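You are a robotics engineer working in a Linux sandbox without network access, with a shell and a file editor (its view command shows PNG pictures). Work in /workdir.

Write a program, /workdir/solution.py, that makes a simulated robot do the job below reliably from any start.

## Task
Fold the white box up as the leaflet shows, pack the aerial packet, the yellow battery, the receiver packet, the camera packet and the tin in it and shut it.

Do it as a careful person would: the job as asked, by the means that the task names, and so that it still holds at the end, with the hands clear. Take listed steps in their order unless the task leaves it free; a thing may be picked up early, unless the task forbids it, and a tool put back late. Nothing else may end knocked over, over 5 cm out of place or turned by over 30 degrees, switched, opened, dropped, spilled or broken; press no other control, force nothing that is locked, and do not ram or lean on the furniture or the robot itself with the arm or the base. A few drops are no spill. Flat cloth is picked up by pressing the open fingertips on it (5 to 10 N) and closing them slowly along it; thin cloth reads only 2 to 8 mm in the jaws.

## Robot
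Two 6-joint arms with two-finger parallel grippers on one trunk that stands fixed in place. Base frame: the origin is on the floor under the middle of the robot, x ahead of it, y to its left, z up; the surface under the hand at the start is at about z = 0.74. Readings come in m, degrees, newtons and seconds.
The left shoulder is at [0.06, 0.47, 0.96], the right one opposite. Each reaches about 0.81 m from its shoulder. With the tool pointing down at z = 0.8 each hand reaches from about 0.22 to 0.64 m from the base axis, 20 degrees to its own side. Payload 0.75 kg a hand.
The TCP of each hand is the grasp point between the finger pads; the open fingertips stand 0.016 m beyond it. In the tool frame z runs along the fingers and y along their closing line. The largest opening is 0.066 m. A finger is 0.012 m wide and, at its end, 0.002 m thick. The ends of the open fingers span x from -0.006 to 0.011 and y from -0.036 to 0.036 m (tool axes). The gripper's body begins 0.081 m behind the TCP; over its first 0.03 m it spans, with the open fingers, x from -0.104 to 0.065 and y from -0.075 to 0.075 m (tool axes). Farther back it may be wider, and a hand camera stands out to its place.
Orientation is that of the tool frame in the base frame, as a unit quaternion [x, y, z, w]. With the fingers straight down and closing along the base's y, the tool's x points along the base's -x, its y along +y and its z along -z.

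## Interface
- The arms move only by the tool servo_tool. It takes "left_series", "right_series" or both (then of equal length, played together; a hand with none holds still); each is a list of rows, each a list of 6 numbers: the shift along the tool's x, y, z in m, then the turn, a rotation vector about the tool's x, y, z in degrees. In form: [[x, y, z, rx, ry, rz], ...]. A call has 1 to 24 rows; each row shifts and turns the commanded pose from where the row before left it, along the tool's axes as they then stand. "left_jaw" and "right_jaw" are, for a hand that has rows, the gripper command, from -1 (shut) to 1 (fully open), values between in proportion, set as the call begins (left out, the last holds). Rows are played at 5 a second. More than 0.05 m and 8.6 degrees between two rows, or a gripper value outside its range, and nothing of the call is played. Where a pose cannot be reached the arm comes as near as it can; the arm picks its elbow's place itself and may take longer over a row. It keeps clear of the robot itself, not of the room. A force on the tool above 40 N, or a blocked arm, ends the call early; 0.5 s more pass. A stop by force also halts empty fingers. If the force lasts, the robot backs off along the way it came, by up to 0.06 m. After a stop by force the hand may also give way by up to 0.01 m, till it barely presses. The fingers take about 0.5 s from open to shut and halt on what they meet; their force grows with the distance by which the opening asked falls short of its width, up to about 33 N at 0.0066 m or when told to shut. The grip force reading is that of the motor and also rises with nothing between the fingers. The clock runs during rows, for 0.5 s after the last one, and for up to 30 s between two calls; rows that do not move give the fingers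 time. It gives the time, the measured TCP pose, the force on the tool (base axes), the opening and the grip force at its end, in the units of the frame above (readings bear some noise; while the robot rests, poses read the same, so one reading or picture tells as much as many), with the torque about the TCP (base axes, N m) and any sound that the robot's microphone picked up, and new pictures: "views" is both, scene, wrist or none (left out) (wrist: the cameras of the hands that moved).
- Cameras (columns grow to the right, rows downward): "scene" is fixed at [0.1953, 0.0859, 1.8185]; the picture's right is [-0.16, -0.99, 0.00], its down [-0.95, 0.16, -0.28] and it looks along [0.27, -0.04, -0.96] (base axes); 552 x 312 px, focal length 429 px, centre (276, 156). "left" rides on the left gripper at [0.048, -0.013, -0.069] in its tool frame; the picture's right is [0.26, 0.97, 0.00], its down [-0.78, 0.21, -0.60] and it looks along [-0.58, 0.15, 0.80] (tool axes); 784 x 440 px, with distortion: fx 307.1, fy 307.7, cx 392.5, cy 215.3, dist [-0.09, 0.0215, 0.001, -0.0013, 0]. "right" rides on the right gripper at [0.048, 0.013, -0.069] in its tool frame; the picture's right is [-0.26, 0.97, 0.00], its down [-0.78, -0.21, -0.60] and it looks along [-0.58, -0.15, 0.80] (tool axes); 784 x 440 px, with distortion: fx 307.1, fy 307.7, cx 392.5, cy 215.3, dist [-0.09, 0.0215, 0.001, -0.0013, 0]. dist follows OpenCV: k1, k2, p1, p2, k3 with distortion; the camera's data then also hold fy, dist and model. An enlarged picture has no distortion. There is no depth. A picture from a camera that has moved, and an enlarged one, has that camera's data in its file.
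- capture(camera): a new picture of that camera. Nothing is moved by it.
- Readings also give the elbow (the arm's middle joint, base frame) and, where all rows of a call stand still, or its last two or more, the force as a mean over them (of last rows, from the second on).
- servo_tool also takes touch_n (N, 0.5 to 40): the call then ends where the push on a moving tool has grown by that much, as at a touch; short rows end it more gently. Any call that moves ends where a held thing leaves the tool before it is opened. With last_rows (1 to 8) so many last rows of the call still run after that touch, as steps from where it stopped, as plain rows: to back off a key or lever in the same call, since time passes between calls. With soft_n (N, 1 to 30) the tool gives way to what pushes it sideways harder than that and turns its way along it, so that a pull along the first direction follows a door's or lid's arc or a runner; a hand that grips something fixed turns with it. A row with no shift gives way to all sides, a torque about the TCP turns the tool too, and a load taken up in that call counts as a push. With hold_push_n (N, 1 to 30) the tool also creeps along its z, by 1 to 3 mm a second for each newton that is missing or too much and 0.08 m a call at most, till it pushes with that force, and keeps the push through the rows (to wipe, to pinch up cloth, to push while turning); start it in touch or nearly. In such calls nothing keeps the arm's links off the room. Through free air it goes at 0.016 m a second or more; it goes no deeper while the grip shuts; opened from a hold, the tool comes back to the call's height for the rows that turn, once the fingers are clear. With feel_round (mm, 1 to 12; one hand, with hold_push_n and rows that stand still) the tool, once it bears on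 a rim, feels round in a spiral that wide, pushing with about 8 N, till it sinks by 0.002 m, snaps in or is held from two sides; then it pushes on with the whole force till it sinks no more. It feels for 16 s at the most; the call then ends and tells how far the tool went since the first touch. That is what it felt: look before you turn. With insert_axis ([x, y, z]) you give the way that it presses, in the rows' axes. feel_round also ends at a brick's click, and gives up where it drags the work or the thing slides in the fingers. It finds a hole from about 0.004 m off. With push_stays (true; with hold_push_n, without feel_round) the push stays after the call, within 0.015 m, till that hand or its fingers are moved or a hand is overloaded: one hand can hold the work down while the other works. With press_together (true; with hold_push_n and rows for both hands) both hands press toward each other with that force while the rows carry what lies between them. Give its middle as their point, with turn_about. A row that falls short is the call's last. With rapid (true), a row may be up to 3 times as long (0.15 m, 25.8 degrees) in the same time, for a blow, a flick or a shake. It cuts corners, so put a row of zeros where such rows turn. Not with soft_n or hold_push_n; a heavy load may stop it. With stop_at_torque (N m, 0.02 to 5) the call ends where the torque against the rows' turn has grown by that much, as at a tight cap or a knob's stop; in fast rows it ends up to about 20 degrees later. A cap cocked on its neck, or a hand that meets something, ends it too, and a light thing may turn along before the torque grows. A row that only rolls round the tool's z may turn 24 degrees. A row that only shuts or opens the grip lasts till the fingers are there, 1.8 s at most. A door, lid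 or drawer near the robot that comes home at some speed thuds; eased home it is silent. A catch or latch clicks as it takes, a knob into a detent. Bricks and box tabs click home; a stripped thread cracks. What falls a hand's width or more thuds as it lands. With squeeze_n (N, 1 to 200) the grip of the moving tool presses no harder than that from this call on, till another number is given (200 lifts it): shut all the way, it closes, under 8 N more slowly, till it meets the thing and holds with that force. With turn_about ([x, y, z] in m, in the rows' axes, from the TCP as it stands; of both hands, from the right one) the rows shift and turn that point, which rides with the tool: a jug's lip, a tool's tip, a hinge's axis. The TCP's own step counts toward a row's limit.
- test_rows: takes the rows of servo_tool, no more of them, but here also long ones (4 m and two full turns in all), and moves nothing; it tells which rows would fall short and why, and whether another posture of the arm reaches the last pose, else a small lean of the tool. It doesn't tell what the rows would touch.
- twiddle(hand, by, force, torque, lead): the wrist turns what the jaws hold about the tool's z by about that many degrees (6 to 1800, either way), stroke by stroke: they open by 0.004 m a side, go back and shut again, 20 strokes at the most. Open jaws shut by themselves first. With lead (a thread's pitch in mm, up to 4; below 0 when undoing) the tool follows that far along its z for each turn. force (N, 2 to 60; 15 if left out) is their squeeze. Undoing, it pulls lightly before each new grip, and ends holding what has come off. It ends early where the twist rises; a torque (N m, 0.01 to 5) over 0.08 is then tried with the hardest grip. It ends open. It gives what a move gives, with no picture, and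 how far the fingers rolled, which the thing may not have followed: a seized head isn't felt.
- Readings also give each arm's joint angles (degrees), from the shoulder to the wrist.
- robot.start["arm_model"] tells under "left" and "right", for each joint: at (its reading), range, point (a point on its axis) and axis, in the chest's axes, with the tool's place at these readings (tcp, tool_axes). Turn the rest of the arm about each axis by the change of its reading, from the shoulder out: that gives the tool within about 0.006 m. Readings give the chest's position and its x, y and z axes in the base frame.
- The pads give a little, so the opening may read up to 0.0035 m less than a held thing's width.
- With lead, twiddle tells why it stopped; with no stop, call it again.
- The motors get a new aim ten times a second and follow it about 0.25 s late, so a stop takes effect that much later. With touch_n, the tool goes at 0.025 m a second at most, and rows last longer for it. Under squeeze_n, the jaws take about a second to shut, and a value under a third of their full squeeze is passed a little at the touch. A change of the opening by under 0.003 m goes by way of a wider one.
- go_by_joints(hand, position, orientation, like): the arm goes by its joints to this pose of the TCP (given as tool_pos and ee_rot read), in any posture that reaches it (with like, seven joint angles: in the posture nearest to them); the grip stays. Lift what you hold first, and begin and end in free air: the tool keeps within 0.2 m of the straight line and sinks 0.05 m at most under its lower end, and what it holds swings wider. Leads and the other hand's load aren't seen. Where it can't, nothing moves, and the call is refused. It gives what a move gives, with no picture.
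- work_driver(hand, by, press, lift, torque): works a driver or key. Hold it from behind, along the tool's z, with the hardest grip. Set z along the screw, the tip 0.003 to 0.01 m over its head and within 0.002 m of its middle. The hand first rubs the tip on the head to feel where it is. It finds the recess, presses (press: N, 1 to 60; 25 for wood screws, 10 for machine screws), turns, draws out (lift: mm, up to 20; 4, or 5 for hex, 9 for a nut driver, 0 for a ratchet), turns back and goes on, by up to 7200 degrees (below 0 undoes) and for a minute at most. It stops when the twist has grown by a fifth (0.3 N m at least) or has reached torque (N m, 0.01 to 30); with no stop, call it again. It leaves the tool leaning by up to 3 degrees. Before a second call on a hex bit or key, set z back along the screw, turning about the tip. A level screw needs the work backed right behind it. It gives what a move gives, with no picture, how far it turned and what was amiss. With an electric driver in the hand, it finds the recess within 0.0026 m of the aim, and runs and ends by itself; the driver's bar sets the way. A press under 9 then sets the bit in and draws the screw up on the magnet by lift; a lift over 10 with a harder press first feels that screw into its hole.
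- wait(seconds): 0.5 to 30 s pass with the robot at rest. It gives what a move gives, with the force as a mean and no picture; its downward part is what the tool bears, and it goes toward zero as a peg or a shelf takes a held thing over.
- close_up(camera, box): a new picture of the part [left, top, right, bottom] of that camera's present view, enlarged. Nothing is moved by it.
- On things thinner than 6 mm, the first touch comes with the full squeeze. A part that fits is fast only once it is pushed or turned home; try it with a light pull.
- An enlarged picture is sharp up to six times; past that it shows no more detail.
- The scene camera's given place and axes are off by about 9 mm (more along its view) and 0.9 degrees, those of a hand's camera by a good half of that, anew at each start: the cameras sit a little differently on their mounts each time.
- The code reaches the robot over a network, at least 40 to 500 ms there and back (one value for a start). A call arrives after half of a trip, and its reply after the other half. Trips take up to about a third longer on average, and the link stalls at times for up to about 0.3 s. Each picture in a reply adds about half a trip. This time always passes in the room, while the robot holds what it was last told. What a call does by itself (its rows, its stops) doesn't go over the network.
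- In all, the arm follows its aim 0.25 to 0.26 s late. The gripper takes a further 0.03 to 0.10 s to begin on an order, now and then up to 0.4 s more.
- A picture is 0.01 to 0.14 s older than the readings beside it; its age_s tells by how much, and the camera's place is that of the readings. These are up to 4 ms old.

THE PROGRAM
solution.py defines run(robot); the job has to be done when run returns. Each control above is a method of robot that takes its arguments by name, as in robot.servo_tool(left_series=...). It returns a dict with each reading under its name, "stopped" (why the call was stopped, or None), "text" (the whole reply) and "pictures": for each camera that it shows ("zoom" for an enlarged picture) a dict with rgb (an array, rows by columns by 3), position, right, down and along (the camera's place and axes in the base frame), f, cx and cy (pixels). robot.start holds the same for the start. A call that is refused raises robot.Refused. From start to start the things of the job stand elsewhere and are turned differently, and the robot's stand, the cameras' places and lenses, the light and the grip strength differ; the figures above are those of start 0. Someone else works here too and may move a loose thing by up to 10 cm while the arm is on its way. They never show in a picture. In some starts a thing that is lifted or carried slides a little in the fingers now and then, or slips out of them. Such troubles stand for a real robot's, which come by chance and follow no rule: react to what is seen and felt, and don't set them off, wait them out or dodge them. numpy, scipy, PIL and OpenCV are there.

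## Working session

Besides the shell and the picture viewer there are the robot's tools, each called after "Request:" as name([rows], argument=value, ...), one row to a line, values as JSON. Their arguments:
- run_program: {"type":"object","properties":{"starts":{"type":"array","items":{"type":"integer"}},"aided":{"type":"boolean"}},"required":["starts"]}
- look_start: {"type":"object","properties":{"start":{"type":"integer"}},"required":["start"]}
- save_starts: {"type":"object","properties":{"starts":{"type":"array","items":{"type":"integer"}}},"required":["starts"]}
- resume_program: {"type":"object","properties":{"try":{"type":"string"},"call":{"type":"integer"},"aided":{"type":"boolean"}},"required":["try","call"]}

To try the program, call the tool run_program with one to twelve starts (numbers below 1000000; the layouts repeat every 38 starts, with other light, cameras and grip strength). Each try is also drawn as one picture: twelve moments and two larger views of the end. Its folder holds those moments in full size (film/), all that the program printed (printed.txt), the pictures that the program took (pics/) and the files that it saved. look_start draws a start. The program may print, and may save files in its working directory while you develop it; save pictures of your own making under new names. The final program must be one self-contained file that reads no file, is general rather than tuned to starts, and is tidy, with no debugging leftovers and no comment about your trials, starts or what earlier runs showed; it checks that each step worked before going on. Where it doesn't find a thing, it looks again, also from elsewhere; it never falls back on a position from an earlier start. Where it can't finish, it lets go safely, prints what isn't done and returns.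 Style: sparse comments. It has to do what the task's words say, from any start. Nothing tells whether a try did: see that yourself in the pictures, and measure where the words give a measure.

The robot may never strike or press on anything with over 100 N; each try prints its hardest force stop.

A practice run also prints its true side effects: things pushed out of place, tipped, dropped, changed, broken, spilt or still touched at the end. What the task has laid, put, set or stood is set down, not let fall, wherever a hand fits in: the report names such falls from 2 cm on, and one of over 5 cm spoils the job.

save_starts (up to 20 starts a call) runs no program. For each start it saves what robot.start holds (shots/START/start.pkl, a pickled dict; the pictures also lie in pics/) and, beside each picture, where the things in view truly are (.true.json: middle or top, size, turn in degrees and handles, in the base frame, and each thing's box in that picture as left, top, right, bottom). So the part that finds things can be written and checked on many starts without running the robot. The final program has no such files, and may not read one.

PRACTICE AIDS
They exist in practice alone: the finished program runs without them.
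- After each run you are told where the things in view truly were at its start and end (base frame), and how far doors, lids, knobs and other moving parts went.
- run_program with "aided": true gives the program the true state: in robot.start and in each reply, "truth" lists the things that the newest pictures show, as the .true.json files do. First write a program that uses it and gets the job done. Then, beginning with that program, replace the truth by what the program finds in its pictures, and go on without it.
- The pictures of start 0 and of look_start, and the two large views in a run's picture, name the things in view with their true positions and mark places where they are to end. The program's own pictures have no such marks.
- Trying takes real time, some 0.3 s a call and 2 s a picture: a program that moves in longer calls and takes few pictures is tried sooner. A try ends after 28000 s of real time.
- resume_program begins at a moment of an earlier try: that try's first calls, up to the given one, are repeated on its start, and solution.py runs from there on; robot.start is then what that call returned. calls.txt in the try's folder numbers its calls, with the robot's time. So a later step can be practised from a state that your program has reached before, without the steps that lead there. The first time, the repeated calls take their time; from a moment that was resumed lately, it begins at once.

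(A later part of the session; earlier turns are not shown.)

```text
truly, parts that move: white box right lid wing turns from 90 (shut) to 0 (open) degrees: 0 at the start, 0 to 158.3 on the way, 92.2 at the end; white box lid turns from 90 (shut) to 0 (open) degrees: 0 at the start, -0.3 to 94.8 on the way, 94.8 at the end; white box lid flap turns from 90 (shut) to 0 (open) degrees: 0 at the start, -0.1 to 110.6 on the way, 85 at the end; white box right back ear turns from 90 (shut) to 0 (open) degrees: 0 at the start, -26 to 161.9 on the way, 90 at the end; white box back wall turns from 90 (shut) to 0 (open) degrees: -0 at the start, -0.1 to 90.6 on the way, 87.7 at the end; white box front wall turns from 90 (shut) to 0 (open) degrees: -0 at the start, -0 to 90.8 on the way, 89.5 at the end; white box right side turns from 90 (shut) to 0 (open) degrees: 0 at the start, 0 to 145.5 on the way, 89.6 at the end; white box wall top turns from 90 (shut) to 0 (open) degrees: -0 at the start, -0.1 to 98.7 on the way, 80.7 at the end
 861 DONE t=1183

start 32: the program ran to its end; ended at 1893 s after 1396 calls; force stops 4, the hardest at 40 N; side effects: bench parcel was pushed out of place; picture: runs/063_start32/film.png
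truly, at the start (base frame, m): white box middle [0.351, -0.106, 0.741], turned 11.0 degrees; aerial packet middle [0.307, 0.334, 0.751], turned 102.0 degrees; white box inside top [0.351, -0.105, 0.743], turned 11.0 degrees; yellow battery middle [0.541, -0.366, 0.75], turned -165.0 degrees; receiver packet middle [0.472, 0.387, 0.75], turned 141.0 degrees; camera packet middle [0.439, 0.257, 0.751], turned -18.0 degrees; tin middle [0.447, -0.544, 0.751], turned 39.0 degrees; white box front wall middle [0.372, -0.21, 0.741], turned to -0.0 degrees (shut 90.0, open 0.0); white box left side middle [0.228, -0.131, 0.741], turned to 0.0 degrees (shut 90.0, open 0.0); white box wall top middle [0.377, -0.237, 0.741], turned to -0.0 degrees (shut 90.0, open 0.0); white box lid flap middle [0.291, 0.19, 0.741], turned to 0.0 degrees (shut 90.0, open 0.0); white box lid middle [0.31, 0.096, 0.741], turned to 0.0 degrees (shut 90.0, open 0.0); white box left front ear middle [0.249, -0.236, 0.741], turned to -0.0 degrees (shut 90.0, open 0.0); white box inner wall middle [0.383, -0.263, 0.741], turned to -0.0 degrees (shut 90.0, open 0.0); white box right lid wing middle [0.423, 0.122, 0.741], turned to 0.0 degrees (shut 90.0, open 0.0); white box back wall middle [0.33, -0.003, 0.741], turned to -0.0 degrees (shut 90.0, open 0.0)
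truly, at the end (base frame, m): white box middle [0.304, -0.055, 0.741], turned -22.0 degrees; aerial packet middle [0.431, -0.071, 0.752], turned -108.0 degrees; white box inside top [0.305, -0.053, 0.743], turned -22.0 degrees; yellow battery middle [0.452, -0.107, 0.75], turned -110.0 degrees; receiver packet middle [0.34, -0.101, 0.753], turned 84.0 degrees; camera packet middle [0.345, -0.032, 0.754], turned -92.0 degrees; tin middle [0.453, 0.001, 0.761], turned -106.0 degrees; white box lid flap middle [0.415, 0.219, 0.757], turned to 50.1 degrees (shut 90.0, open 0.0); white box left lid wing middle [0.293, 0.176, 0.76], turned to 92.0 degrees (shut 90.0, open 0.0); white box wall top middle [0.275, -0.127, 0.79], turned to 85.4 degrees (shut 90.0, open 0.0); white box front wall middle [0.273, -0.131, 0.766], turned to 89.4 degrees (shut 90.0, open 0.0); white box inner wall middle [0.276, -0.124, 0.766], turned to 93.8 degrees (shut 90.0, open 0.0); white box lid middle [0.381, 0.137, 0.741], turned to -0.0 degrees (shut 90.0, open 0.0); white box right side middle [0.398, -0.093, 0.766], turned to 89.6 degrees (shut 90.0, open 0.0); white box right lid wing middle [0.471, 0.104, 0.76], turned to 93.8 degrees (shut 90.0, open 0.0); white box left back ear middle [0.265, 0.048, 0.766], turned to 86.2 degrees (shut 90.0, open 0.0)
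truly, parts that move: white box front wall turns from 90 (shut) to 0 (open) degrees: -0 at the start, -0 to 91 on the way, 89.4 at the end; white box left side turns from 90 (shut) to 0 (open) degrees: 0 at the start, 0 to 144.5 on the way, 89 at the end; white box wall top turns from 90 (shut) to 0 (open) degrees: -0 at the start, -0.9 to 97.7 on the way, 85.4 at the end; white box lid flap turns from 90 (shut) to 0 (open) degrees: 0 at the start, -0.1 to 101.3 on the way, 50.1 at the end; white box lid turns from 90 (shut) to 0 (open) degrees: 0 at the start, -0.4 to 0.1 on the way, -0 at the end; white box left front ear turns from 90 (shut) to 0 (open) degrees: -0 at the start, -23.3 to 160.2 on the way, 89.6 at the end; white box inner wall turns from 90 (shut) to 0 (open) degrees: -0 at the start, -0.8 to 111.2 on the way, 93.8 at the end; white box right lid wing turns from 90 (shut) to 0 (open) degrees: 0 at the start, 0 to 161 on the way, 93.8 at the end
 705   TRACK FAILED
 734   TRACK FAILED
 737   TRACK FAILED
 775   TRACK FAILED
 802   TRACK FAILED
 805   TRACK FAILED
 808   TRACK FAILED
 811   TRACK FAILED
 858   TRACK FAILED
 861   TRACK FAILED
 865   TRACK FAILED
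 868   TRACK FAILED
 875   TRACK FAILED
 895   TRACK FAILED
 923   TRACK FAILED
 927   TRACK FAILED
 941   TRACK FAILED
 963   TRACK FAILED
 967   TRACK FAILED
 989   TRACK FAILED
 992   TRACK FAILED
1007   TRACK FAILED
1010   TRACK FAILED
1021   TRACK FAILED
1024   TRACK FAILED
1035   TRACK FAILED
1038   TRACK FAILED
1049   TRACK FAILED
1052   TRACK FAILED
1074   TRACK FAILED
1077   TRACK FAILED
1087   TRACK FAILED
1109   TRACK FAILED
1112   TRACK FAILED
1123   TRACK FAILED
1126   TRACK FAILED
1140   TRACK FAILED
1156   TRACK FAILED
1171   TRACK FAILED
1186   TRACK FAILED
1189   TRACK FAILED
1200   TRACK FAILED
1203   TRACK FAILED
1214   TRACK FAILED
1217   TRACK FAILED
1228   TRACK FAILED
1231   TRACK FAILED
1320   TRACK FAILED
1342   TRACK FAILED
1346   TRACK FAILED
1368   TRACK FAILED
1372   TRACK FAILED
1386   TRACK FAILED
1395 FAILED Trouble('not all things could be packed') pack:1887 < run:2133

start 34: the program ran to its end; ended at 1259 s after 882 calls; force stops 0; side effects: none; picture: runs/063_start34/film.png
truly, at the start (base frame, m): white box middle [0.482, -0.048, 0.741], turned 9.0 degrees; aerial packet middle [0.282, 0.278, 0.751], turned -97.0 degrees; white box inside top [0.481, -0.047, 0.743], turned 9.0 degrees; yellow battery middle [0.434, -0.352, 0.75], turned 38.0 degrees; receiver packet middle [0.368, 0.364, 0.75], turned -149.0 degrees; camera packet middle [0.511, 0.374, 0.751], turned -113.0 degrees; tin middle [0.318, -0.421, 0.751], turned 65.0 degrees; white box left front ear middle [0.375, -0.174, 0.741], turned to -0.0 degrees (shut 90.0, open 0.0); white box lid flap middle [0.434, 0.25, 0.741], turned to 0.0 degrees (shut 90.0, open 0.0); white box left side middle [0.358, -0.068, 0.741], turned to 0.0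 degrees (shut 90.0, open 0.0); white box front wall middle [0.498, -0.153, 0.741], turned to -0.0 degrees (shut 90.0, open 0.0); white box wall top middle [0.503, -0.18, 0.741], turned to -0.0 degrees (shut 90.0, open 0.0); white box inner wall middle [0.507, -0.206, 0.741], turned to -0.0 degrees (shut 90.0, open 0.0); white box lid middle [0.449, 0.155, 0.741], turned to 0.0 degrees (shut 90.0, open 0.0); white box left lid wing middle [0.335, 0.14, 0.741], turned to 0.0 degrees (shut 90.0, open 0.0); white box right lid wing middle [0.563, 0.177, 0.741], turned to 0.0 degrees (shut 90.0, open 0.0)
truly, at the end (base frame, m): white box middle [0.406, -0.066, 0.741], turned 0.0 degrees; white box inside top [0.406, -0.065, 0.743], turned 0.0 degrees; tin middle [0.46, -0.023, 0.754], turned 148.0 degrees; white box wall top middle [0.406, -0.145, 0.79], turned to 80.7 degrees (shut 90.0, open 0.0); white box front wall middle [0.406, -0.148, 0.766], turned to 89.5 degrees (shut 90.0, open 0.0); white box inner wall middle [0.406, -0.141, 0.767], turned to 98.3 degrees (shut 90.0, open 0.0); white box lid flap middle [0.406, -0.136, 0.763], turned to 85.1 degrees (shut 90.0, open 0.0); white box lid middle [0.406, -0.059, 0.786], turned to 94.6 degrees (shut 90.0, open 0.0); white box left side middle [0.304, -0.066, 0.766], turned to 89.6 degrees (shut 90.0, open 0.0); white box left lid wing middle [0.309, -0.061, 0.768], turned to 90.4 degrees (shut 90.0, open 0.0); white box right lid wing middle [0.503, -0.062, 0.768], turned to 91.6 degrees (shut 90.0, open 0.0); white box right side middle [0.508, -0.066, 0.766], turned to 89.6 degrees (shut 90.0, open 0.0); white box back wall middle [0.406, 0.016, 0.766], turned to 87.8 degrees (shut 90.0, open 0.0); white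 box right back ear middle [0.481, 0.012, 0.766], turned to 90.2 degrees (shut 90.0, open 0.0); leaflet middle [0.758, -0.173, 0.873], turned -82.0 degrees
truly, parts that move: white box left front ear turns from 90 (shut) to 0 (open) degrees: -0 at the start, -21.7 to 161.5 on the way, 89.6 at the end; white box lid flap turns from 90 (shut) to 0 (open) degrees: 0 at the start, -0.1 to 110.8 on the way, 85.1 at the end; white box left side turns from 90 (shut) to 0 (open) degrees: 0 at the start, 0 to 143.9 on the way, 89.6 at the end; white box front wall turns from 90 (shut) to 0 (open) degrees: -0 at the start, -0 to 91.7 on the way, 89.5 at the end; white box wall top turns from 90 (shut) to 0 (open) degrees: -0 at the start, -0.2 to 98.7 on the way, 80.7 at the end; white box inner wall turns from 90 (shut) to 0 (open) degrees: -0 at the start, -1.4 to 119 on the way, 98.3 at the end; white box lid turns from 90 (shut) to 0 (open) degrees: 0 at the start, -0.3 to 94.6 on the way, 94.6 at the end; white box left lid wing turns from 90 (shut) to 0 (open) degrees: 0 at the start, 0 to 155.2 on the way, 90.4 at the end
 881 DONE t=1257

start 36: the program ran to its end; ended at 1784 s after 1281 calls; force stops 0; side effects: none; picture: runs/063_start36/film.png
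truly, at the start (base frame, m): white box middle [0.374, -0.108, 0.741], turned 1.0 degrees; aerial packet middle [0.581, 0.215, 0.751], turned -66.0 degrees; white box inside top [0.374, -0.107, 0.743], turned 1.0 degrees; yellow battery middle [0.612, -0.409, 0.75], turned -94.0 degrees; receiver packet middle [0.472, 0.35, 0.75], turned -111.0 degrees; camera packet middle [0.502, 0.242, 0.751], turned 166.0 degrees; tin middle [0.358, -0.455, 0.751], turned 77.0 degrees; white box front wall middle [0.376, -0.214, 0.741], turned to -0.0 degrees (shut 90.0, open 0.0); white box wall top middle [0.377, -0.241, 0.741], turned to -0.0 degrees (shut 90.0, open 0.0); white box inner wall middle [0.378, -0.268, 0.741], turned to -0.0 degrees (shut 90.0, open 0.0); white box left front ear middle [0.251, -0.219, 0.741], turned to -0.0 degrees (shut 90.0, open 0.0); white box lid middle [0.368, 0.098, 0.741], turned to 0.0 degrees (shut 90.0, open 0.0); white box left side middle [0.248, -0.111, 0.741], turned to 0.0 degrees (shut 90.0, open 0.0); white box right front ear middle [0.502, -0.212, 0.741], turned to -0.0 degrees (shut 90.0, open 0.0); white box lid flap middle [0.366, 0.194, 0.741], turned to 0.0 degrees (shut 90.0, open 0.0); white box left lid wing middle [0.253, 0.098, 0.741], turned to 0.0 degrees (shut 90.0, open 0.0)
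truly, at the end (base frame, m): white box middle [0.396, -0.071, 0.741], turned -4.0 degrees; white box inside top [0.396, -0.069, 0.743], turned -4.0 degrees; tin middle [0.454, -0.035, 0.754], turned 178.0 degrees; white box wall top middle [0.39, -0.149, 0.79], turned to 81.0 degrees (shut 90.0, open 0.0); white box front wall middle [0.39, -0.152, 0.766], turned to 89.5 degrees (shut 90.0, open 0.0); white box inner wall middle [0.39, -0.145, 0.767], turned to 98.0 degrees (shut 90.0, open 0.0); white box lid flap middle [0.391, -0.141, 0.763], turned to 84.9 degrees (shut 90.0, open 0.0); white box lid middle [0.396, -0.064, 0.786], turned to 94.8 degrees (shut 90.0, open 0.0); white box left side middle [0.295, -0.063, 0.766], turned to 89.6 degrees (shut 90.0, open 0.0); white box left lid wing middle [0.3, -0.059, 0.768], turned to 91.3 degrees (shut 90.0, open 0.0); white box right lid wing middle [0.492, -0.073, 0.768], turned to 92.4 degrees (shut 90.0, open 0.0); white box right side middle [0.497, -0.078, 0.766], turned to 89.6 degrees (shut 90.0, open 0.0); white box back wall middle [0.402, 0.012, 0.766], turned to 87.6 degrees (shut 90.0, open 0.0); white box right back ear middle [0.476, 0.002, 0.766], turned to 89.8 degrees (shut 90.0, open 0.0)
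truly, parts that move: white box front wall turns from 90 (shut) to 0 (open) degrees: -0 at the start, -0 to 90.8 on the way, 89.5 at the end; white box wall top turns from 90 (shut) to 0 (open) degrees: -0 at the start, -0.8 to 98.5 on the way, 81 at the end; white box inner wall turns from 90 (shut) to 0 (open) degrees: -0 at the start, -0.8 to 111.5 on the way, 98 at the end; white box left front ear turns from 90 (shut) to 0 (open) degrees: -0 at the start, -20 to 161.6 on the way, 89.6 at the end; white box lid turns from 90 (shut) to 0 (open) degrees: 0 at the start, -0.3 to 94.8 on the way, 94.8 at the end; white box left side turns from 90 (shut) to 0 (open) degrees: 0 at the start, 0 to 143.2 on the way, 89.6 at the end; white box right front ear turns from 90 (shut) to 0 (open) degrees: -0 at the start, -27.9 to 160.4 on the way, 89.6 at the end; white box lid flap turns from 90 (shut) to 0 (open) degrees: 0 at the start, -0.1 to 110.5 on the way, 84.9 at the end
1280 DONE t=1782

start 37: the program ran to its end; ended at 1218 s after 917 calls; force stops 0; side effects: none; picture: runs/063_start37/film.png
truly, at the start (base frame, m): white box middle [0.387, -0.103, 0.741], turned 9.0 degrees; aerial packet middle [0.491, 0.354, 0.751], turned 102.0 degrees; white box inside top [0.386, -0.101, 0.743], turned 9.0 degrees; yellow battery middle [0.306, -0.378, 0.75], turned -97.0 degrees; receiver packet middle [0.369, 0.317, 0.75], turned 160.0 degrees; camera packet middle [0.293, 0.268, 0.751], turned -131.0 degrees; tin middle [0.498, -0.376, 0.751], turned -84.0 degrees; white box lid flap middle [0.337, 0.195, 0.741], turned to 0.0 degrees (shut 90.0, open 0.0); white box lid middle [0.353, 0.1, 0.741], turned to 0.0 degrees (shut 90.0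, open 0.0); white box front wall middle [0.404, -0.207, 0.741], turned to -0.0 degrees (shut 90.0, open 0.0); white box wall top middle [0.409, -0.234, 0.741], turned to -0.0 degrees (shut 90.0, open 0.0); white box left lid wing middle [0.238, 0.084, 0.741], turned to 0.0 degrees (shut 90.0, open 0.0); white box inner wall middle [0.413, -0.261, 0.741], turned to -0.0 degrees (shut 90.0, open 0.0); white box left front ear middle [0.28, -0.23, 0.741], turned to -0.0 degrees (shut 90.0, open 0.0); white box right lid wing middle [0.466, 0.122, 0.741], turned to 0.0 degrees (shut 90.0, open 0.0); white box left side middle [0.263, -0.124, 0.741], turned to 0.0 degrees (shut 90.0, open 0.0)
truly, at the end (base frame, m): white box middle [0.41, -0.067, 0.741], turned -4.0 degrees; white box inside top [0.41, -0.065, 0.743], turned -4.0 degrees; tin middle [0.468, -0.028, 0.754], turned -19.0 degrees; white box wall top middle [0.405, -0.145, 0.79], turned to 82.1 degrees (shut 90.0, open 0.0); white box front wall middle [0.404, -0.149, 0.766], turned to 89.5 degrees (shut 90.0, open 0.0); white box inner wall middle [0.405, -0.141, 0.767], turned to 97.0 degrees (shut 90.0, open 0.0); white box lid flap middle [0.405, -0.137, 0.763], turned to 84.8 degrees (shut 90.0, open 0.0); white box lid middle [0.41, -0.06, 0.786], turned to 94.9 degrees (shut 90.0, open 0.0); white box left side middle [0.308, -0.06, 0.766], turned to 89.6 degrees (shut 90.0, open 0.0); white box back wall middle [0.415, 0.016, 0.766], turned to 87.6 degrees (shut 90.0, open 0.0); white box right lid wing middle [0.506, -0.068, 0.768], turned to 91.1 degrees (shut 90.0, open 0.0); white box right side middle [0.511, -0.073, 0.766], turned to 89.6 degrees (shut 90.0, open 0.0); white box right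 back ear middle [0.489, 0.006, 0.766], turned to 89.8 degrees (shut 90.0, open 0.0); leaflet middle [0.714, -0.082, 0.873], turned -81.0 degrees; parcel middle [0.743, 0.43, 0.815], turned -86.0 degrees
truly, parts that move: white box lid flap turns from 90 (shut) to 0 (open) degrees: 0 at the start, -0.1 to 109.2 on the way, 84.8 at the end; white box lid turns from 90 (shut) to 0 (open) degrees: 0 at the start, -0.2 to 94.9 on the way, 94.9 at the end; white box front wall turns from 90 (shut) to 0 (open) degrees: -0 at the start, -0 to 90.7 on the way, 89.5 at the end; white box wall top turns from 90 (shut) to 0 (open) degrees: -0 at the start, -0.1 to 98.7 on the way, 82.1 at the end; white box left lid wing turns from 90 (shut) to 0 (open) degrees: 0 at the start, 0 to 151.3 on the way, 88.1 at the end; white box inner wall turns from 90 (shut) to 0 (open) degrees: -0 at the start, -1.5 to 111.9 on the way, 97 at the end; white box left front ear turns from 90 (shut) to 0 (open) degrees: -0 at the start, -17.4 to 160.1 on the way, 89.6 at the end; white box right lid wing turns from 90 (shut) to 0 (open) degrees: 0 at the start, 0 to 156.7 on the way, 91.1 at the end
 916 DONE t=1217

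start 18: the program ran to its end; ended at 1342 s after 917 calls; force stops 0; side effects: none; picture: runs/063_start18/film.png
truly, at the start (base frame, m): white box middle [0.405, -0.149, 0.741], turned 3.0 degrees; aerial packet middle [0.607, 0.366, 0.751], turned -115.0 degrees; white box inside top [0.405, -0.147, 0.743], turned 3.0 degrees; yellow battery middle [0.558, -0.426, 0.75], turned 37.0 degrees; receiver packet middle [0.333, 0.219, 0.75], turned -92.0 degrees; camera packet middle [0.484, 0.286, 0.751], turned 39.0 degrees; tin middle [0.38, -0.396, 0.751], turned -25.0 degrees; white box lid middle [0.393, 0.057, 0.741], turned to 0.0 degrees (shut 90.0, open 0.0); white box left lid wing middle [0.277, 0.053, 0.741], turned to 0.0 degrees (shut 90.0, open 0.0); white box lid flap middle [0.387, 0.153, 0.741], turned to 0.0 degrees (shut 90.0, open 0.0); white box back wall middle [0.399, -0.043, 0.741], turned to -0.0 degrees (shut 90.0, open 0.0); white box left back ear middle [0.274, -0.051, 0.741], turned to 0.0 degrees (shut 90.0, open 0.0); white box right lid wing middle [0.508, 0.067, 0.741], turned to 0.0 degrees (shut 90.0, open 0.0); white box left side middle [0.28, -0.156, 0.741], turned to 0.0 degrees (shut 90.0, open 0.0); white box left front ear middle [0.286, -0.263, 0.741], turned to -0.0 degrees (shut 90.0, open 0.0); white box right back ear middle [0.524, -0.036, 0.741], turned to 0.0 degrees (shut 90.0, open 0.0)
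truly, at the end (base frame, m): white box middle [0.406, -0.061, 0.741], turned -1.0 degrees; white box inside top [0.406, -0.06, 0.743], turned -1.0 degrees; tin middle [0.463, -0.02, 0.754], turned 42.0 degrees; white box wall top middle [0.404, -0.14, 0.79], turned to 81.6 degrees (shut 90.0, open 0.0); white box front wall middle [0.404, -0.143, 0.766], turned to 89.5 degrees (shut 90.0, open 0.0); white box inner wall middle [0.404, -0.136, 0.767], turned to 97.6 degrees (shut 90.0, open 0.0); white box lid flap middle [0.404, -0.132, 0.763], turned to 84.7 degrees (shut 90.0, open 0.0); white box lid middle [0.406, -0.054, 0.786], turned to 94.9 degrees (shut 90.0, open 0.0); white box left side middle [0.304, -0.06, 0.766], turned to 89.6 degrees (shut 90.0, open 0.0); white box left lid wing middle [0.31, -0.055, 0.768], turned to 92.6 degrees (shut 90.0, open 0.0); white box right lid wing middle [0.502, -0.058, 0.768], turned to 93.4 degrees (shut 90.0, open 0.0); white box right side middle [0.507, -0.063, 0.766], turned to 89.6 degrees (shut 90.0, open 0.0); white box back wall middle [0.407, 0.021, 0.766], turned to 87.6 degrees (shut 90.0, open 0.0); white box right back ear middle [0.482, 0.016, 0.766], turned to 89.8 degrees (shut 90.0, open 0.0)
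truly, parts that move: white box lid turns from 90 (shut) to 0 (open) degrees: 0 at the start, -0.2 to 94.9 on the way, 94.9 at the end; white box left lid wing turns from 90 (shut) to 0 (open) degrees: 0 at the start, 0 to 158.5 on the way, 92.6 at the end; white box lid flap turns from 90 (shut) to 0 (open) degrees: 0 at the start, -0.1 to 110.1 on the way, 84.7 at the end; white box back wall turns from 90 (shut) to 0 (open) degrees: -0 at the start, -0.2 to 90.6 on the way, 87.6 at the end; white box left back ear turns from 90 (shut) to 0 (open) degrees: 0 at the start, -21.6 to 161.7 on the way, 89.8 at the end; white box right lid wing turns from 90 (shut) to 0 (open) degrees: 0 at the start, 0 to 160.1 on the way, 93.4 at the end; white box left side turns from 90 (shut) to 0 (open) degrees: 0 at the start, 0 to 143.8 on the way, 89.6 at the end; white box left front ear turns from 90 (shut) to 0 (open) degrees: -0 at the start, -21.6 to 162.7 on the way, 89.6 at the end
 916 DONE t=1340

start 22: the program ran to its end; ended at 1443 s after 811 calls; force stops 0; side effects: none; picture: runs/063_start22/film.png
truly, at the start (base frame, m): white box middle [0.426, -0.058, 0.741], turned 3.0 degrees; aerial packet middle [0.44, 0.466, 0.751], turned 49.0 degrees; white box inside top [0.426, -0.056, 0.743], turned 3.0 degrees; yellow battery middle [0.415, -0.302, 0.75], turned 79.0 degrees; receiver packet middle [0.337, 0.324, 0.75], turned -170.0 degrees; camera packet middle [0.58, 0.454, 0.751], turned 113.0 degrees; tin middle [0.341, -0.291, 0.751], turned -51.0 degrees; white box lid flap middle [0.411, 0.244, 0.741], turned to 0.0 degrees (shut 90.0, open 0.0); white box left side middle [0.301, -0.064, 0.741], turned to 0.0 degrees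 (shut 90.0, open 0.0); white box left front ear middle [0.306, -0.171, 0.741], turned to -0.0 degrees (shut 90.0, open 0.0); white box lid middle [0.416, 0.148, 0.741], turned to 0.0 degrees (shut 90.0, open 0.0); white box front wall middle [0.431, -0.163, 0.741], turned to -0.0 degrees (shut 90.0, open 0.0); white box right lid wing middle [0.531, 0.157, 0.741], turned to 0.0 degrees (shut 90.0, open 0.0); white box wall top middle [0.433, -0.191, 0.741], turned to -0.0 degrees (shut 90.0, open 0.0); white box left back ear middle [0.295, 0.041, 0.741], turned to 0.0 degrees (shut 90.0, open 0.0); white box inner wall middle [0.434, -0.218, 0.741], turned to -0.0 degrees (shut 90.0, open 0.0)
truly, at the end (base frame, m): white box middle [0.412, -0.066, 0.741], turned -3.0 degrees; white box inside top [0.412, -0.064, 0.743], turned -3.0 degrees; tin middle [0.469, -0.03, 0.754], turned -48.0 degrees; white box wall top middle [0.408, -0.144, 0.79], turned to 81.4 degrees (shut 90.0, open 0.0); white box front wall middle [0.408, -0.147, 0.766], turned to 89.5 degrees (shut 90.0, open 0.0); white box inner wall middle [0.408, -0.14, 0.767], turned to 98.4 degrees (shut 90.0, open 0.0); white box lid flap middle [0.408, -0.136, 0.763], turned to 84.6 degrees (shut 90.0, open 0.0); white box lid middle [0.413, -0.059, 0.786], turned to 94.3 degrees (shut 90.0, open 0.0); white box left side middle [0.311, -0.06, 0.766], turned to 89.6 degrees (shut 90.0, open 0.0); white box right lid wing middle [0.508, -0.067, 0.768], turned to 94.0 degrees (shut 90.0, open 0.0); white box right side middle [0.514, -0.071, 0.766], turned to 89.6 degrees (shut 90.0, open 0.0); white box back wall middle [0.417, 0.017, 0.766], turned to 88.0 degrees (shut 90.0, open 0.0); white box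 right back ear middle [0.491, 0.008, 0.766], turned to 90.4 degrees (shut 90.0, open 0.0); leaflet middle [0.724, 0.071, 0.873], turned -99.0 degrees
truly, parts that move: white box lid flap turns from 90 (shut) to 0 (open) degrees: 0 at the start, -0.1 to 110.2 on the way, 84.6 at the end; white box left side turns from 90 (shut) to 0 (open) degrees: 0 at the start, 0 to 144.7 on the way, 89.6 at the end; white box left front ear turns from 90 (shut) to 0 (open) degrees: -0 at the start, -23.9 to 161.5 on the way, 89.6 at the end; white box lid turns from 90 (shut) to 0 (open) degrees: 0 at the start, -0.2 to 94.3 on the way, 94.3 at the end; white box front wall turns from 90 (shut) to 0 (open) degrees: -0 at the start, -0 to 90.8 on the way, 89.5 at the end; white box right lid wing turns from 90 (shut) to 0 (open) degrees: 0 at the start, 0 to 160.5 on the way, 94 at the end; white box wall top turns from 90 (shut) to 0 (open) degrees: -0 at the start, -0.1 to 98.7 on the way, 81.4 at the end; white box left back ear turns from 90 (shut) to 0 (open) degrees: 0 at the start, -23.9 to 163.1 on the way, 90.4 at the end
 810 DONE t=1441
```

```bash
cd /workdir && ls && wc -l core.py box.py eye.py hand.py fold.py pack.py main.py
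```

```text
__pycache__
box.py
cal
cfg.py
ck
core.py
cs.py
dev.py
ed.py
extra.json
eye.py
fold.py
go.sh
hand.py
lg.sh
main.py
mk.sh
mock.py
mont.py
off.py
old
pack.py
pics
pr.py
pr.sh
rl.py
runs
sd.py
shots
solution.py
start0
t3.py
t4.py
t5.py
t6.py
t7.py
t8.py
t9.py
v
  341 core.py
   53 box.py
  500 eye.py
  344 hand.py
  385 fold.py
  269 pack.py
  104 main.py
 1996 total
```

```bash
cd /workdir && cat pack.py
```

```text
from fold import *

# ---------------------------------------------------------------- the things

SLOTS = {'aerial packet': (-7, 0), 'yellow battery': (56, -25), 'receiver packet': (-56, -29), 'camera packet': (-56, 36),
         'tin': (56, 42)}


class Packer:
    """Finds, moves and packs the things. Places are in the base frame, in millimetres."""

    def __init__(self, bench):
        self.bench, self.world, self.things = bench, bench.world, bench.world.things

    def note(self, view):
        seen = self.world.spot_things(view)
        self.things.update(seen)
        return seen

    def search(self, names):
        """Looks over the table, from more and more places, till these things have shown."""
        bench, missing = self.bench, set(names)
        for x, y in ((430, 330), (430, 130), (540, 250), (340, 420), (520, 430), (330, 200), (560, 80), (330, 540)):
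            for arm in sorted(bench.rig.arms.values(), key=lambda a: sum(SIGN[a.side] * self.things[k].centre[1]
                                                                         for k in missing if k in self.things)):
                if missing:
                    bench.park(bench.other(arm))
                    bench.attempt(lambda: missing.difference_update(self.note(bench.wide_view(arm, (x, -y * SIGN[arm.side])))))
        if missing:
            raise Trouble('not found: ' + ', '.join(missing))

    def close_look(self, arm, name, toward):
        """Whether the thing shows near its place; a second look leans away, as glare may hide it."""
        bench, centre = self.bench, self.things[name].centre
        outward = np.cross(rz(bench.bearing(arm, centre)) @ X, Z)
        bench.park(bench.other(arm))
        for lean in (0, 22):
            bench.travel(arm, bench.gaze(arm, centre, 200, lambda more: spin(outward, lean + more) @ pointing(toward, 0)), OPEN)
            view = bench.shoot(arm)
            if abs(self.world.to_box(centre)[:2]).max() < 100 and self.world.angles['front'] > 45:
                bench.track(view)
            if name in self.note(view):
                return True
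        return False

    def obstacles(self, name):
        points = [thing.edges() for other, thing in self.things.items() if other != name]
        card = np.vstack([np.linspace(shape, np.roll(shape, 1, 0), 20).reshape(-1, 3) for shape in outlines(self.world.angles).values()])
        points += [self.world.to_base(card[card[:, 2] > 20])]
        points += [np.c_[self.bench.leaflet[::4] + [0.3 * h, 0], np.full(len(self.bench.leaflet[::4]), 1000 * TABLE + h)]
                   for h in range(0, 260, 25)]
        return np.vstack(points)

    @staticmethod
    def grasp(centre, height, toward, tilt):
        R = pointing(toward, tilt)
        tip = centre + rz(toward) @ [8 * sin(tilt), 0, 6.5 - height / 2 + 5 * abs(sin(tilt))]
        return tip / 1000 - R @ TIP, R

    @staticmethod
    def cost(arm, pose, width, obstacles):
        if not all(within_reach(arm.side, (pose[0] + height * Z, pose[1]), 32) for height in (0, 0.075)):
            return np.inf
        q, balls = inverse(arm.side, pose), 1000 * hull(arm.side, pose, width / 1000)
        room = (np.linalg.norm(balls[:, None, :3] - obstacles, axis=2) - balls[:, 3:]).min()
        stand = (np.hypot(np.maximum(balls[:, 0] - 175, 0), np.maximum(balls[:, 2] - 835, 0)) - balls[:, 3]).min()
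        if room < -7 or stand < 12:
            return np.inf
        return 3 * max(0, 6 - room) + max(0, 48 - q[2]) + max(0, 15 - q[4]) + 0.06 * abs(q[5]) + 0.05 * abs(q[3])

    def plan(self, name, places):
        """The cheapest way to take a thing to one of the places(arm, turn), each a cost, a point and the tool's azimuth."""
        thing, obstacles, best = self.things[name], self.obstacles(name), (np.inf, None)
        turns = range(0, 360, 20) if thing.round else (0, 180) + (90, 270) * int(thing.size[0] < 56)
        for arm in self.bench.rig.arms.values():
            for turn in turns:
                width = thing.size[1 if turn % 180 == 0 else 0]
                for tilt in (0, 8, 16, 24, 32, 40, 46, -8):
                    take = self.grasp(thing.centre, thing.size[2], thing.yaw + turn, tilt)
                    first, opening = min((self.cost(arm, take, w, obstacles) + 0.4 * (OPEN - w) + 0.3 * abs(tilt), w)
                                         for w in np.minimum(OPEN, width + np.array([40, 22, 12])))
                    for extra, point, toward in places(arm, 0 if thing.round else turn) if first < best[0] else ():
                        if first + extra < best[0]:
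                            put = self.grasp(point + thing.size[2] / 2 * Z, thing.size[2], toward, tilt)
                            total = first + extra + self.cost(arm, put, width + 6, obstacles)
                            best = min(best, (total, (arm, turn, take, opening, width, put, point, toward)), key=lambda c: c[0])
        return best[1]

    def carry(self, arm, pose, height):
        poses = [forward(arm.side, q) for q in np.linspace(arm.q, inverse(arm.side, (pose[0] + height * Z, pose[1])), 10)]
        way = [drawn_in(arm.side, (np.r_[p[:2], pose[0][2] + height], R)) for p, R in poses[1:]]
        return self.bench.rig.move({arm: way}, step=0.03)

    def reach(self, arm, pose, step):
        """A straight move. In a stretched arm the joints' own friction may read as a push, so there a stop is not final."""
        for _ in range(4):
            stop = self.bench.rig.move({arm: pose}, step=step)
            if not stop or 'force' not in stop or arm.joints[2] > 48:
                break
        return stop

    def lower(self, arm, pose):
        """Goes down to a pose or a touch, taking out the arm's error on the way; returns why it was stopped early, or None."""
        rig = self.bench.rig
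        for height in (0.026, 0.026, 0.01):
            stop = self.reach(arm, (pose[0] + height * Z, pose[1]), 0.015)
            if stop:
                return stop
        free = arm.feel()[2]
        for height in (0.005, 0.002, 0, 0):
            if rig.move({arm: (pose[0] + height * Z, pose[1])}, step=0.003) or arm.feel()[2] > max(free, 0) + 6:
                break
            if arm.pose[0][2] < pose[0][2] + 0.0015:
                break

    def transfer(self, name, places):
        """Looks at a thing closely, takes it and sets it down at one of the places; False if there is no way to."""
        bench, rig = self.bench, self.bench.rig
        for _ in range(4):
            plan = self.plan(name, places)
            if plan is None:
                return False
            before = self.things[name]
            if not self.close_look(plan[0], name, before.yaw + plan[1]):
                self.search([name])
            elif np.linalg.norm(self.things[name].centre - before.centre) < 30:
                break
        plan = self.plan(name, places)
        if plan is None:
            return False
        arm, turn, take, opening, width, put, point, toward = plan
        thing, height = self.things[name], 0.064 if self.world.angles['front'] > 45 else 0.04
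        bench.park(bench.other(arm))
        rig.travel(arm, (take[0] + 0.075 * Z, take[1]))
        bench.move({arm: arm.goal}, jaws={arm: opening}, rest=2)
        stop = self.lower(arm, take) or rig.move({arm: arm.goal}, jaws={arm: 0}, rest=4, free=False)
        if stop or abs(1000 * arm.width - width + 1) > 5:
            raise Trouble(f'the {name} was not gripped')
        stop = self.reach(arm, (take[0] + height * Z, take[1]), 0.02) or self.carry(arm, put, height)
        stop = stop or self.lower(arm, put)
        if stop and 1000 * arm.width > width - 8:
            put, point, toward = take, thing.centre - thing.size[2] / 2 * Z, thing.yaw + turn
            rig.move({arm: (np.r_[arm.goal[0][:2], put[0][2] + height], arm.goal[1])}, step=0.02)
            self.carry(arm, put, height)
            self.lower(arm, put)
        elif 1000 * arm.width < width - 8:
            point = np.r_[1000 * arm.pose[0][:2], 1000 * TABLE]
        self.things[name] = Thing(name, point + thing.size[2] / 2 * Z, toward - turn, thing.size)
        rig.move({arm: arm.goal}, jaws={arm: width + 7}, rest=3, free=False)
        bench.rise(arm, 110)
        if not self.close_look(arm, name, toward):
            self.search([name])
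        return True

    def draw_near(self, name):
        """Drags a thing that cannot be gripped toward a shoulder, with a fingertip on its top."""
        bench = self.bench
        arm = min(bench.rig.arms.values(), key=lambda a: np.linalg.norm(1000 * SHOULDER[a.side] - self.things[name].centre))
        bearing = bench.bearing(arm, self.things[name].centre)
        if not self.close_look(arm, name, bearing):
            return self.search([name])
        thing, obstacles = self.things[name], self.obstacles(name)
        for off, tilt in itertools.product((0, 30, -30, 60, -60, 90, -90), (15, 30, 45, 55)):
            R, shifts = pointing(bearing, tilt), np.linspace(0, -50, 6)[:, None] * (rz(bearing + off) @ X)
            way = [((thing.centre + thing.size[2] / 2 * Z + shift) / 1000 - R @ TIP, R) for shift in shifts]
            swept = np.vstack([thing.edges() + shift for shift in shifts[2:]])
            if np.linalg.norm(swept[:, None] - obstacles, axis=2).min() > 7 and all(self.cost(arm, p, 0, obstacles) < 99 for p in way):
                bench.travel(arm, (way[0][0] + 0.075 * Z, R), 0)
                bench.move({arm: (way[0][0] + 0.008 * Z, R)}, step=0.02)
                bench.press({arm: [(*pose, -7 * Z) for pose in way]})
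                thing.centre += shifts[-1]
                return bench.rise(arm, 110)
        raise Trouble(f'the {name} cannot be reached')

    def work_area(self):
        """The cells of the table that the blank and the fingers at its edges will need."""
        world, home = self.world, self.bench.home
        back = home(min(398, self.bench.room_behind([(153, -70), (153, 0), (150, 135), (150, -135)], 35)))
        area = np.any([world.footprint(place, 15) for place in np.linspace(world.place, back, 8)], axis=0)
        area |= world.footprint(back, 48) | world.footprint(home(402), 48)
        across, along = np.moveaxis((GRID[..., :2] - home()[:2]) @ world.mirror[:2, :2], -1, 0)
        return area | (abs(across + 15) < 70) & (along > -290) & (along < 365)

    def in_area(self, area, points):
        i, j = np.round((points[:, :2] - GRID[0, 0, :2]) / CELL).astype(int).T
        return area[np.clip(i, 0, area.shape[0] - 1), np.clip(j, 0, area.shape[1] - 1)].any()

    def handy(self, arm, point, yaw):
        """Whether a thing that lay so could be taken with the tilt that reaching into the box needs."""
        q = inverse(arm.side, self.grasp(point + 11 * Z, 22, yaw, 28))
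        return q is not None and q[4] > 14 and abs(q[3]) < 100

    def table_places(self, name, area):
        """Free spots on either side where a thing may lie with its length toward the shoulder."""
        thing, spots = self.things[name], {}
        others = np.vstack([other.edges() for other in self.things.values() if other is not thing])
        for arm in self.bench.rig.arms.values():
            found = []
            for x, y in ((x, y) for x in range(320, 530, 20) for y in range(260, 490, 20)):
                point = np.array([x, -y * SIGN[arm.side], 1000 * TABLE])
                for yaw in self.bench.bearing(arm, point) + np.array([0, -35, 35]):
                    edges = Thing(name, point, yaw, thing.size).edges()
                    room = np.linalg.norm(edges[:, None, :2] - others[:, :2], axis=2).min()
                    on_table = edges[:, 0].min() > 280 and edges[:, 0].max() < 565 and abs(edges[:, 1]).max() < 505
                    if room > 14 and on_table and not self.in_area(area, edges) and self.handy(arm, point, yaw):
                        found.append((max(0, 45 - room) + 0.03 * np.linalg.norm(point - thing.centre) + 0.05 * max(0, y - 420), point, yaw))
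            spots[arm] = sorted(found, key=lambda c: c[0])[:12]
        return lambda arm, turn: [(cost, point, yaw + turn + flip) for cost, point, yaw in spots[arm] for flip in (0, 180)]

    def slot(self, name):
        x, y = SLOTS[name]
        return np.array([x if name == 'aerial packet' else x * self.world.mirror[1, 1], y, CARD])

    def slot_places(self, name):
        return lambda arm, turn: [(0, self.world.to_base(self.slot(name)), self.world.place[2] + toward)
                                  for toward in (90, -90) if turn % 180 == 0]

    def inside(self, name):
        x, y, _ = self.world.to_box(self.things[name].corners()).T
        return abs(x).max() < 89 and y.min() > -67 and y.max() < 74

    def packed(self, name):
        thing = self.things[name]
        askew = 0 if thing.round else abs(wrap(2 * (thing.yaw - self.world.place[2] - 90))) / 2
        return self.inside(name) and np.linalg.norm((self.world.to_box(thing.centre) - self.slot(name))[:2]) < 10 and askew < 12

    def clear(self):
        """Lays aside the things that are in the way of the folding."""
        area = self.work_area()
        wider = cv2.dilate(area.astype(np.uint8), np.ones((5, 5), np.uint8)) > 0
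        for _ in range(14):
            names = [name for name, thing in self.things.items() if self.in_area(area, thing.edges())]
            if not names:
                return
            self.bench.attempt(lambda: any(self.transfer(k, self.table_places(k, wider)) for k in names) or self.draw_near(names[0]))
        raise Trouble('no room could be made for the folding')

    def pack_one(self, name):
        if not self.transfer(name, self.slot_places(name)):
            if not self.transfer(name, self.table_places(name, self.world.footprint(self.world.place, 45))):
                self.draw_near(name)

    def check(self):
        """Looks into the box, and seeks each thing whose colour is not where it was put."""
        bench, world = self.bench, self.world
        bench.park(bench.arm(1))
        view = bench.top_view(-1, [0, -25, 20], 260)
        bench.track(view)
        masks, pose = view.masks(world.tints[view.side]), world.camera(view)
        for name, thing in list(self.things.items()):
            rim = thing.centre + (thing.edges() - thing.centre) * [0.7, 0.7, 1]
            if view.sample(masks[name], view.project(rim, pose)).mean() < 0.4:
                arm = bench.arm(1 if self.slot(name)[1] > 0 else -1)
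                if not self.close_look(arm, name, world.place[2] + 90 * SIGN[arm.side]):
                    self.search([name])

    def pack(self):
        bench, tries = self.bench, dict.fromkeys(SLOTS, 0)
        bench.insist(lambda: bench.park(*bench.rig.arms.values()))
        bench.insist(lambda: bench.station(0, 0))
        for _ in range(24):
            names = [name for name in SLOTS if not (self.packed(name) or tries[name] > 2 and self.inside(name))]
            if names:
                name = min(names, key=lambda k: (tries[k] > 4, not self.inside(k)))
                tries[name] += 1
                bench.attempt(lambda: self.pack_one(name))
            elif bench.attempt(self.check) and all(map(self.inside, SLOTS)):
                return
        raise Trouble('not all things could be packed')
```

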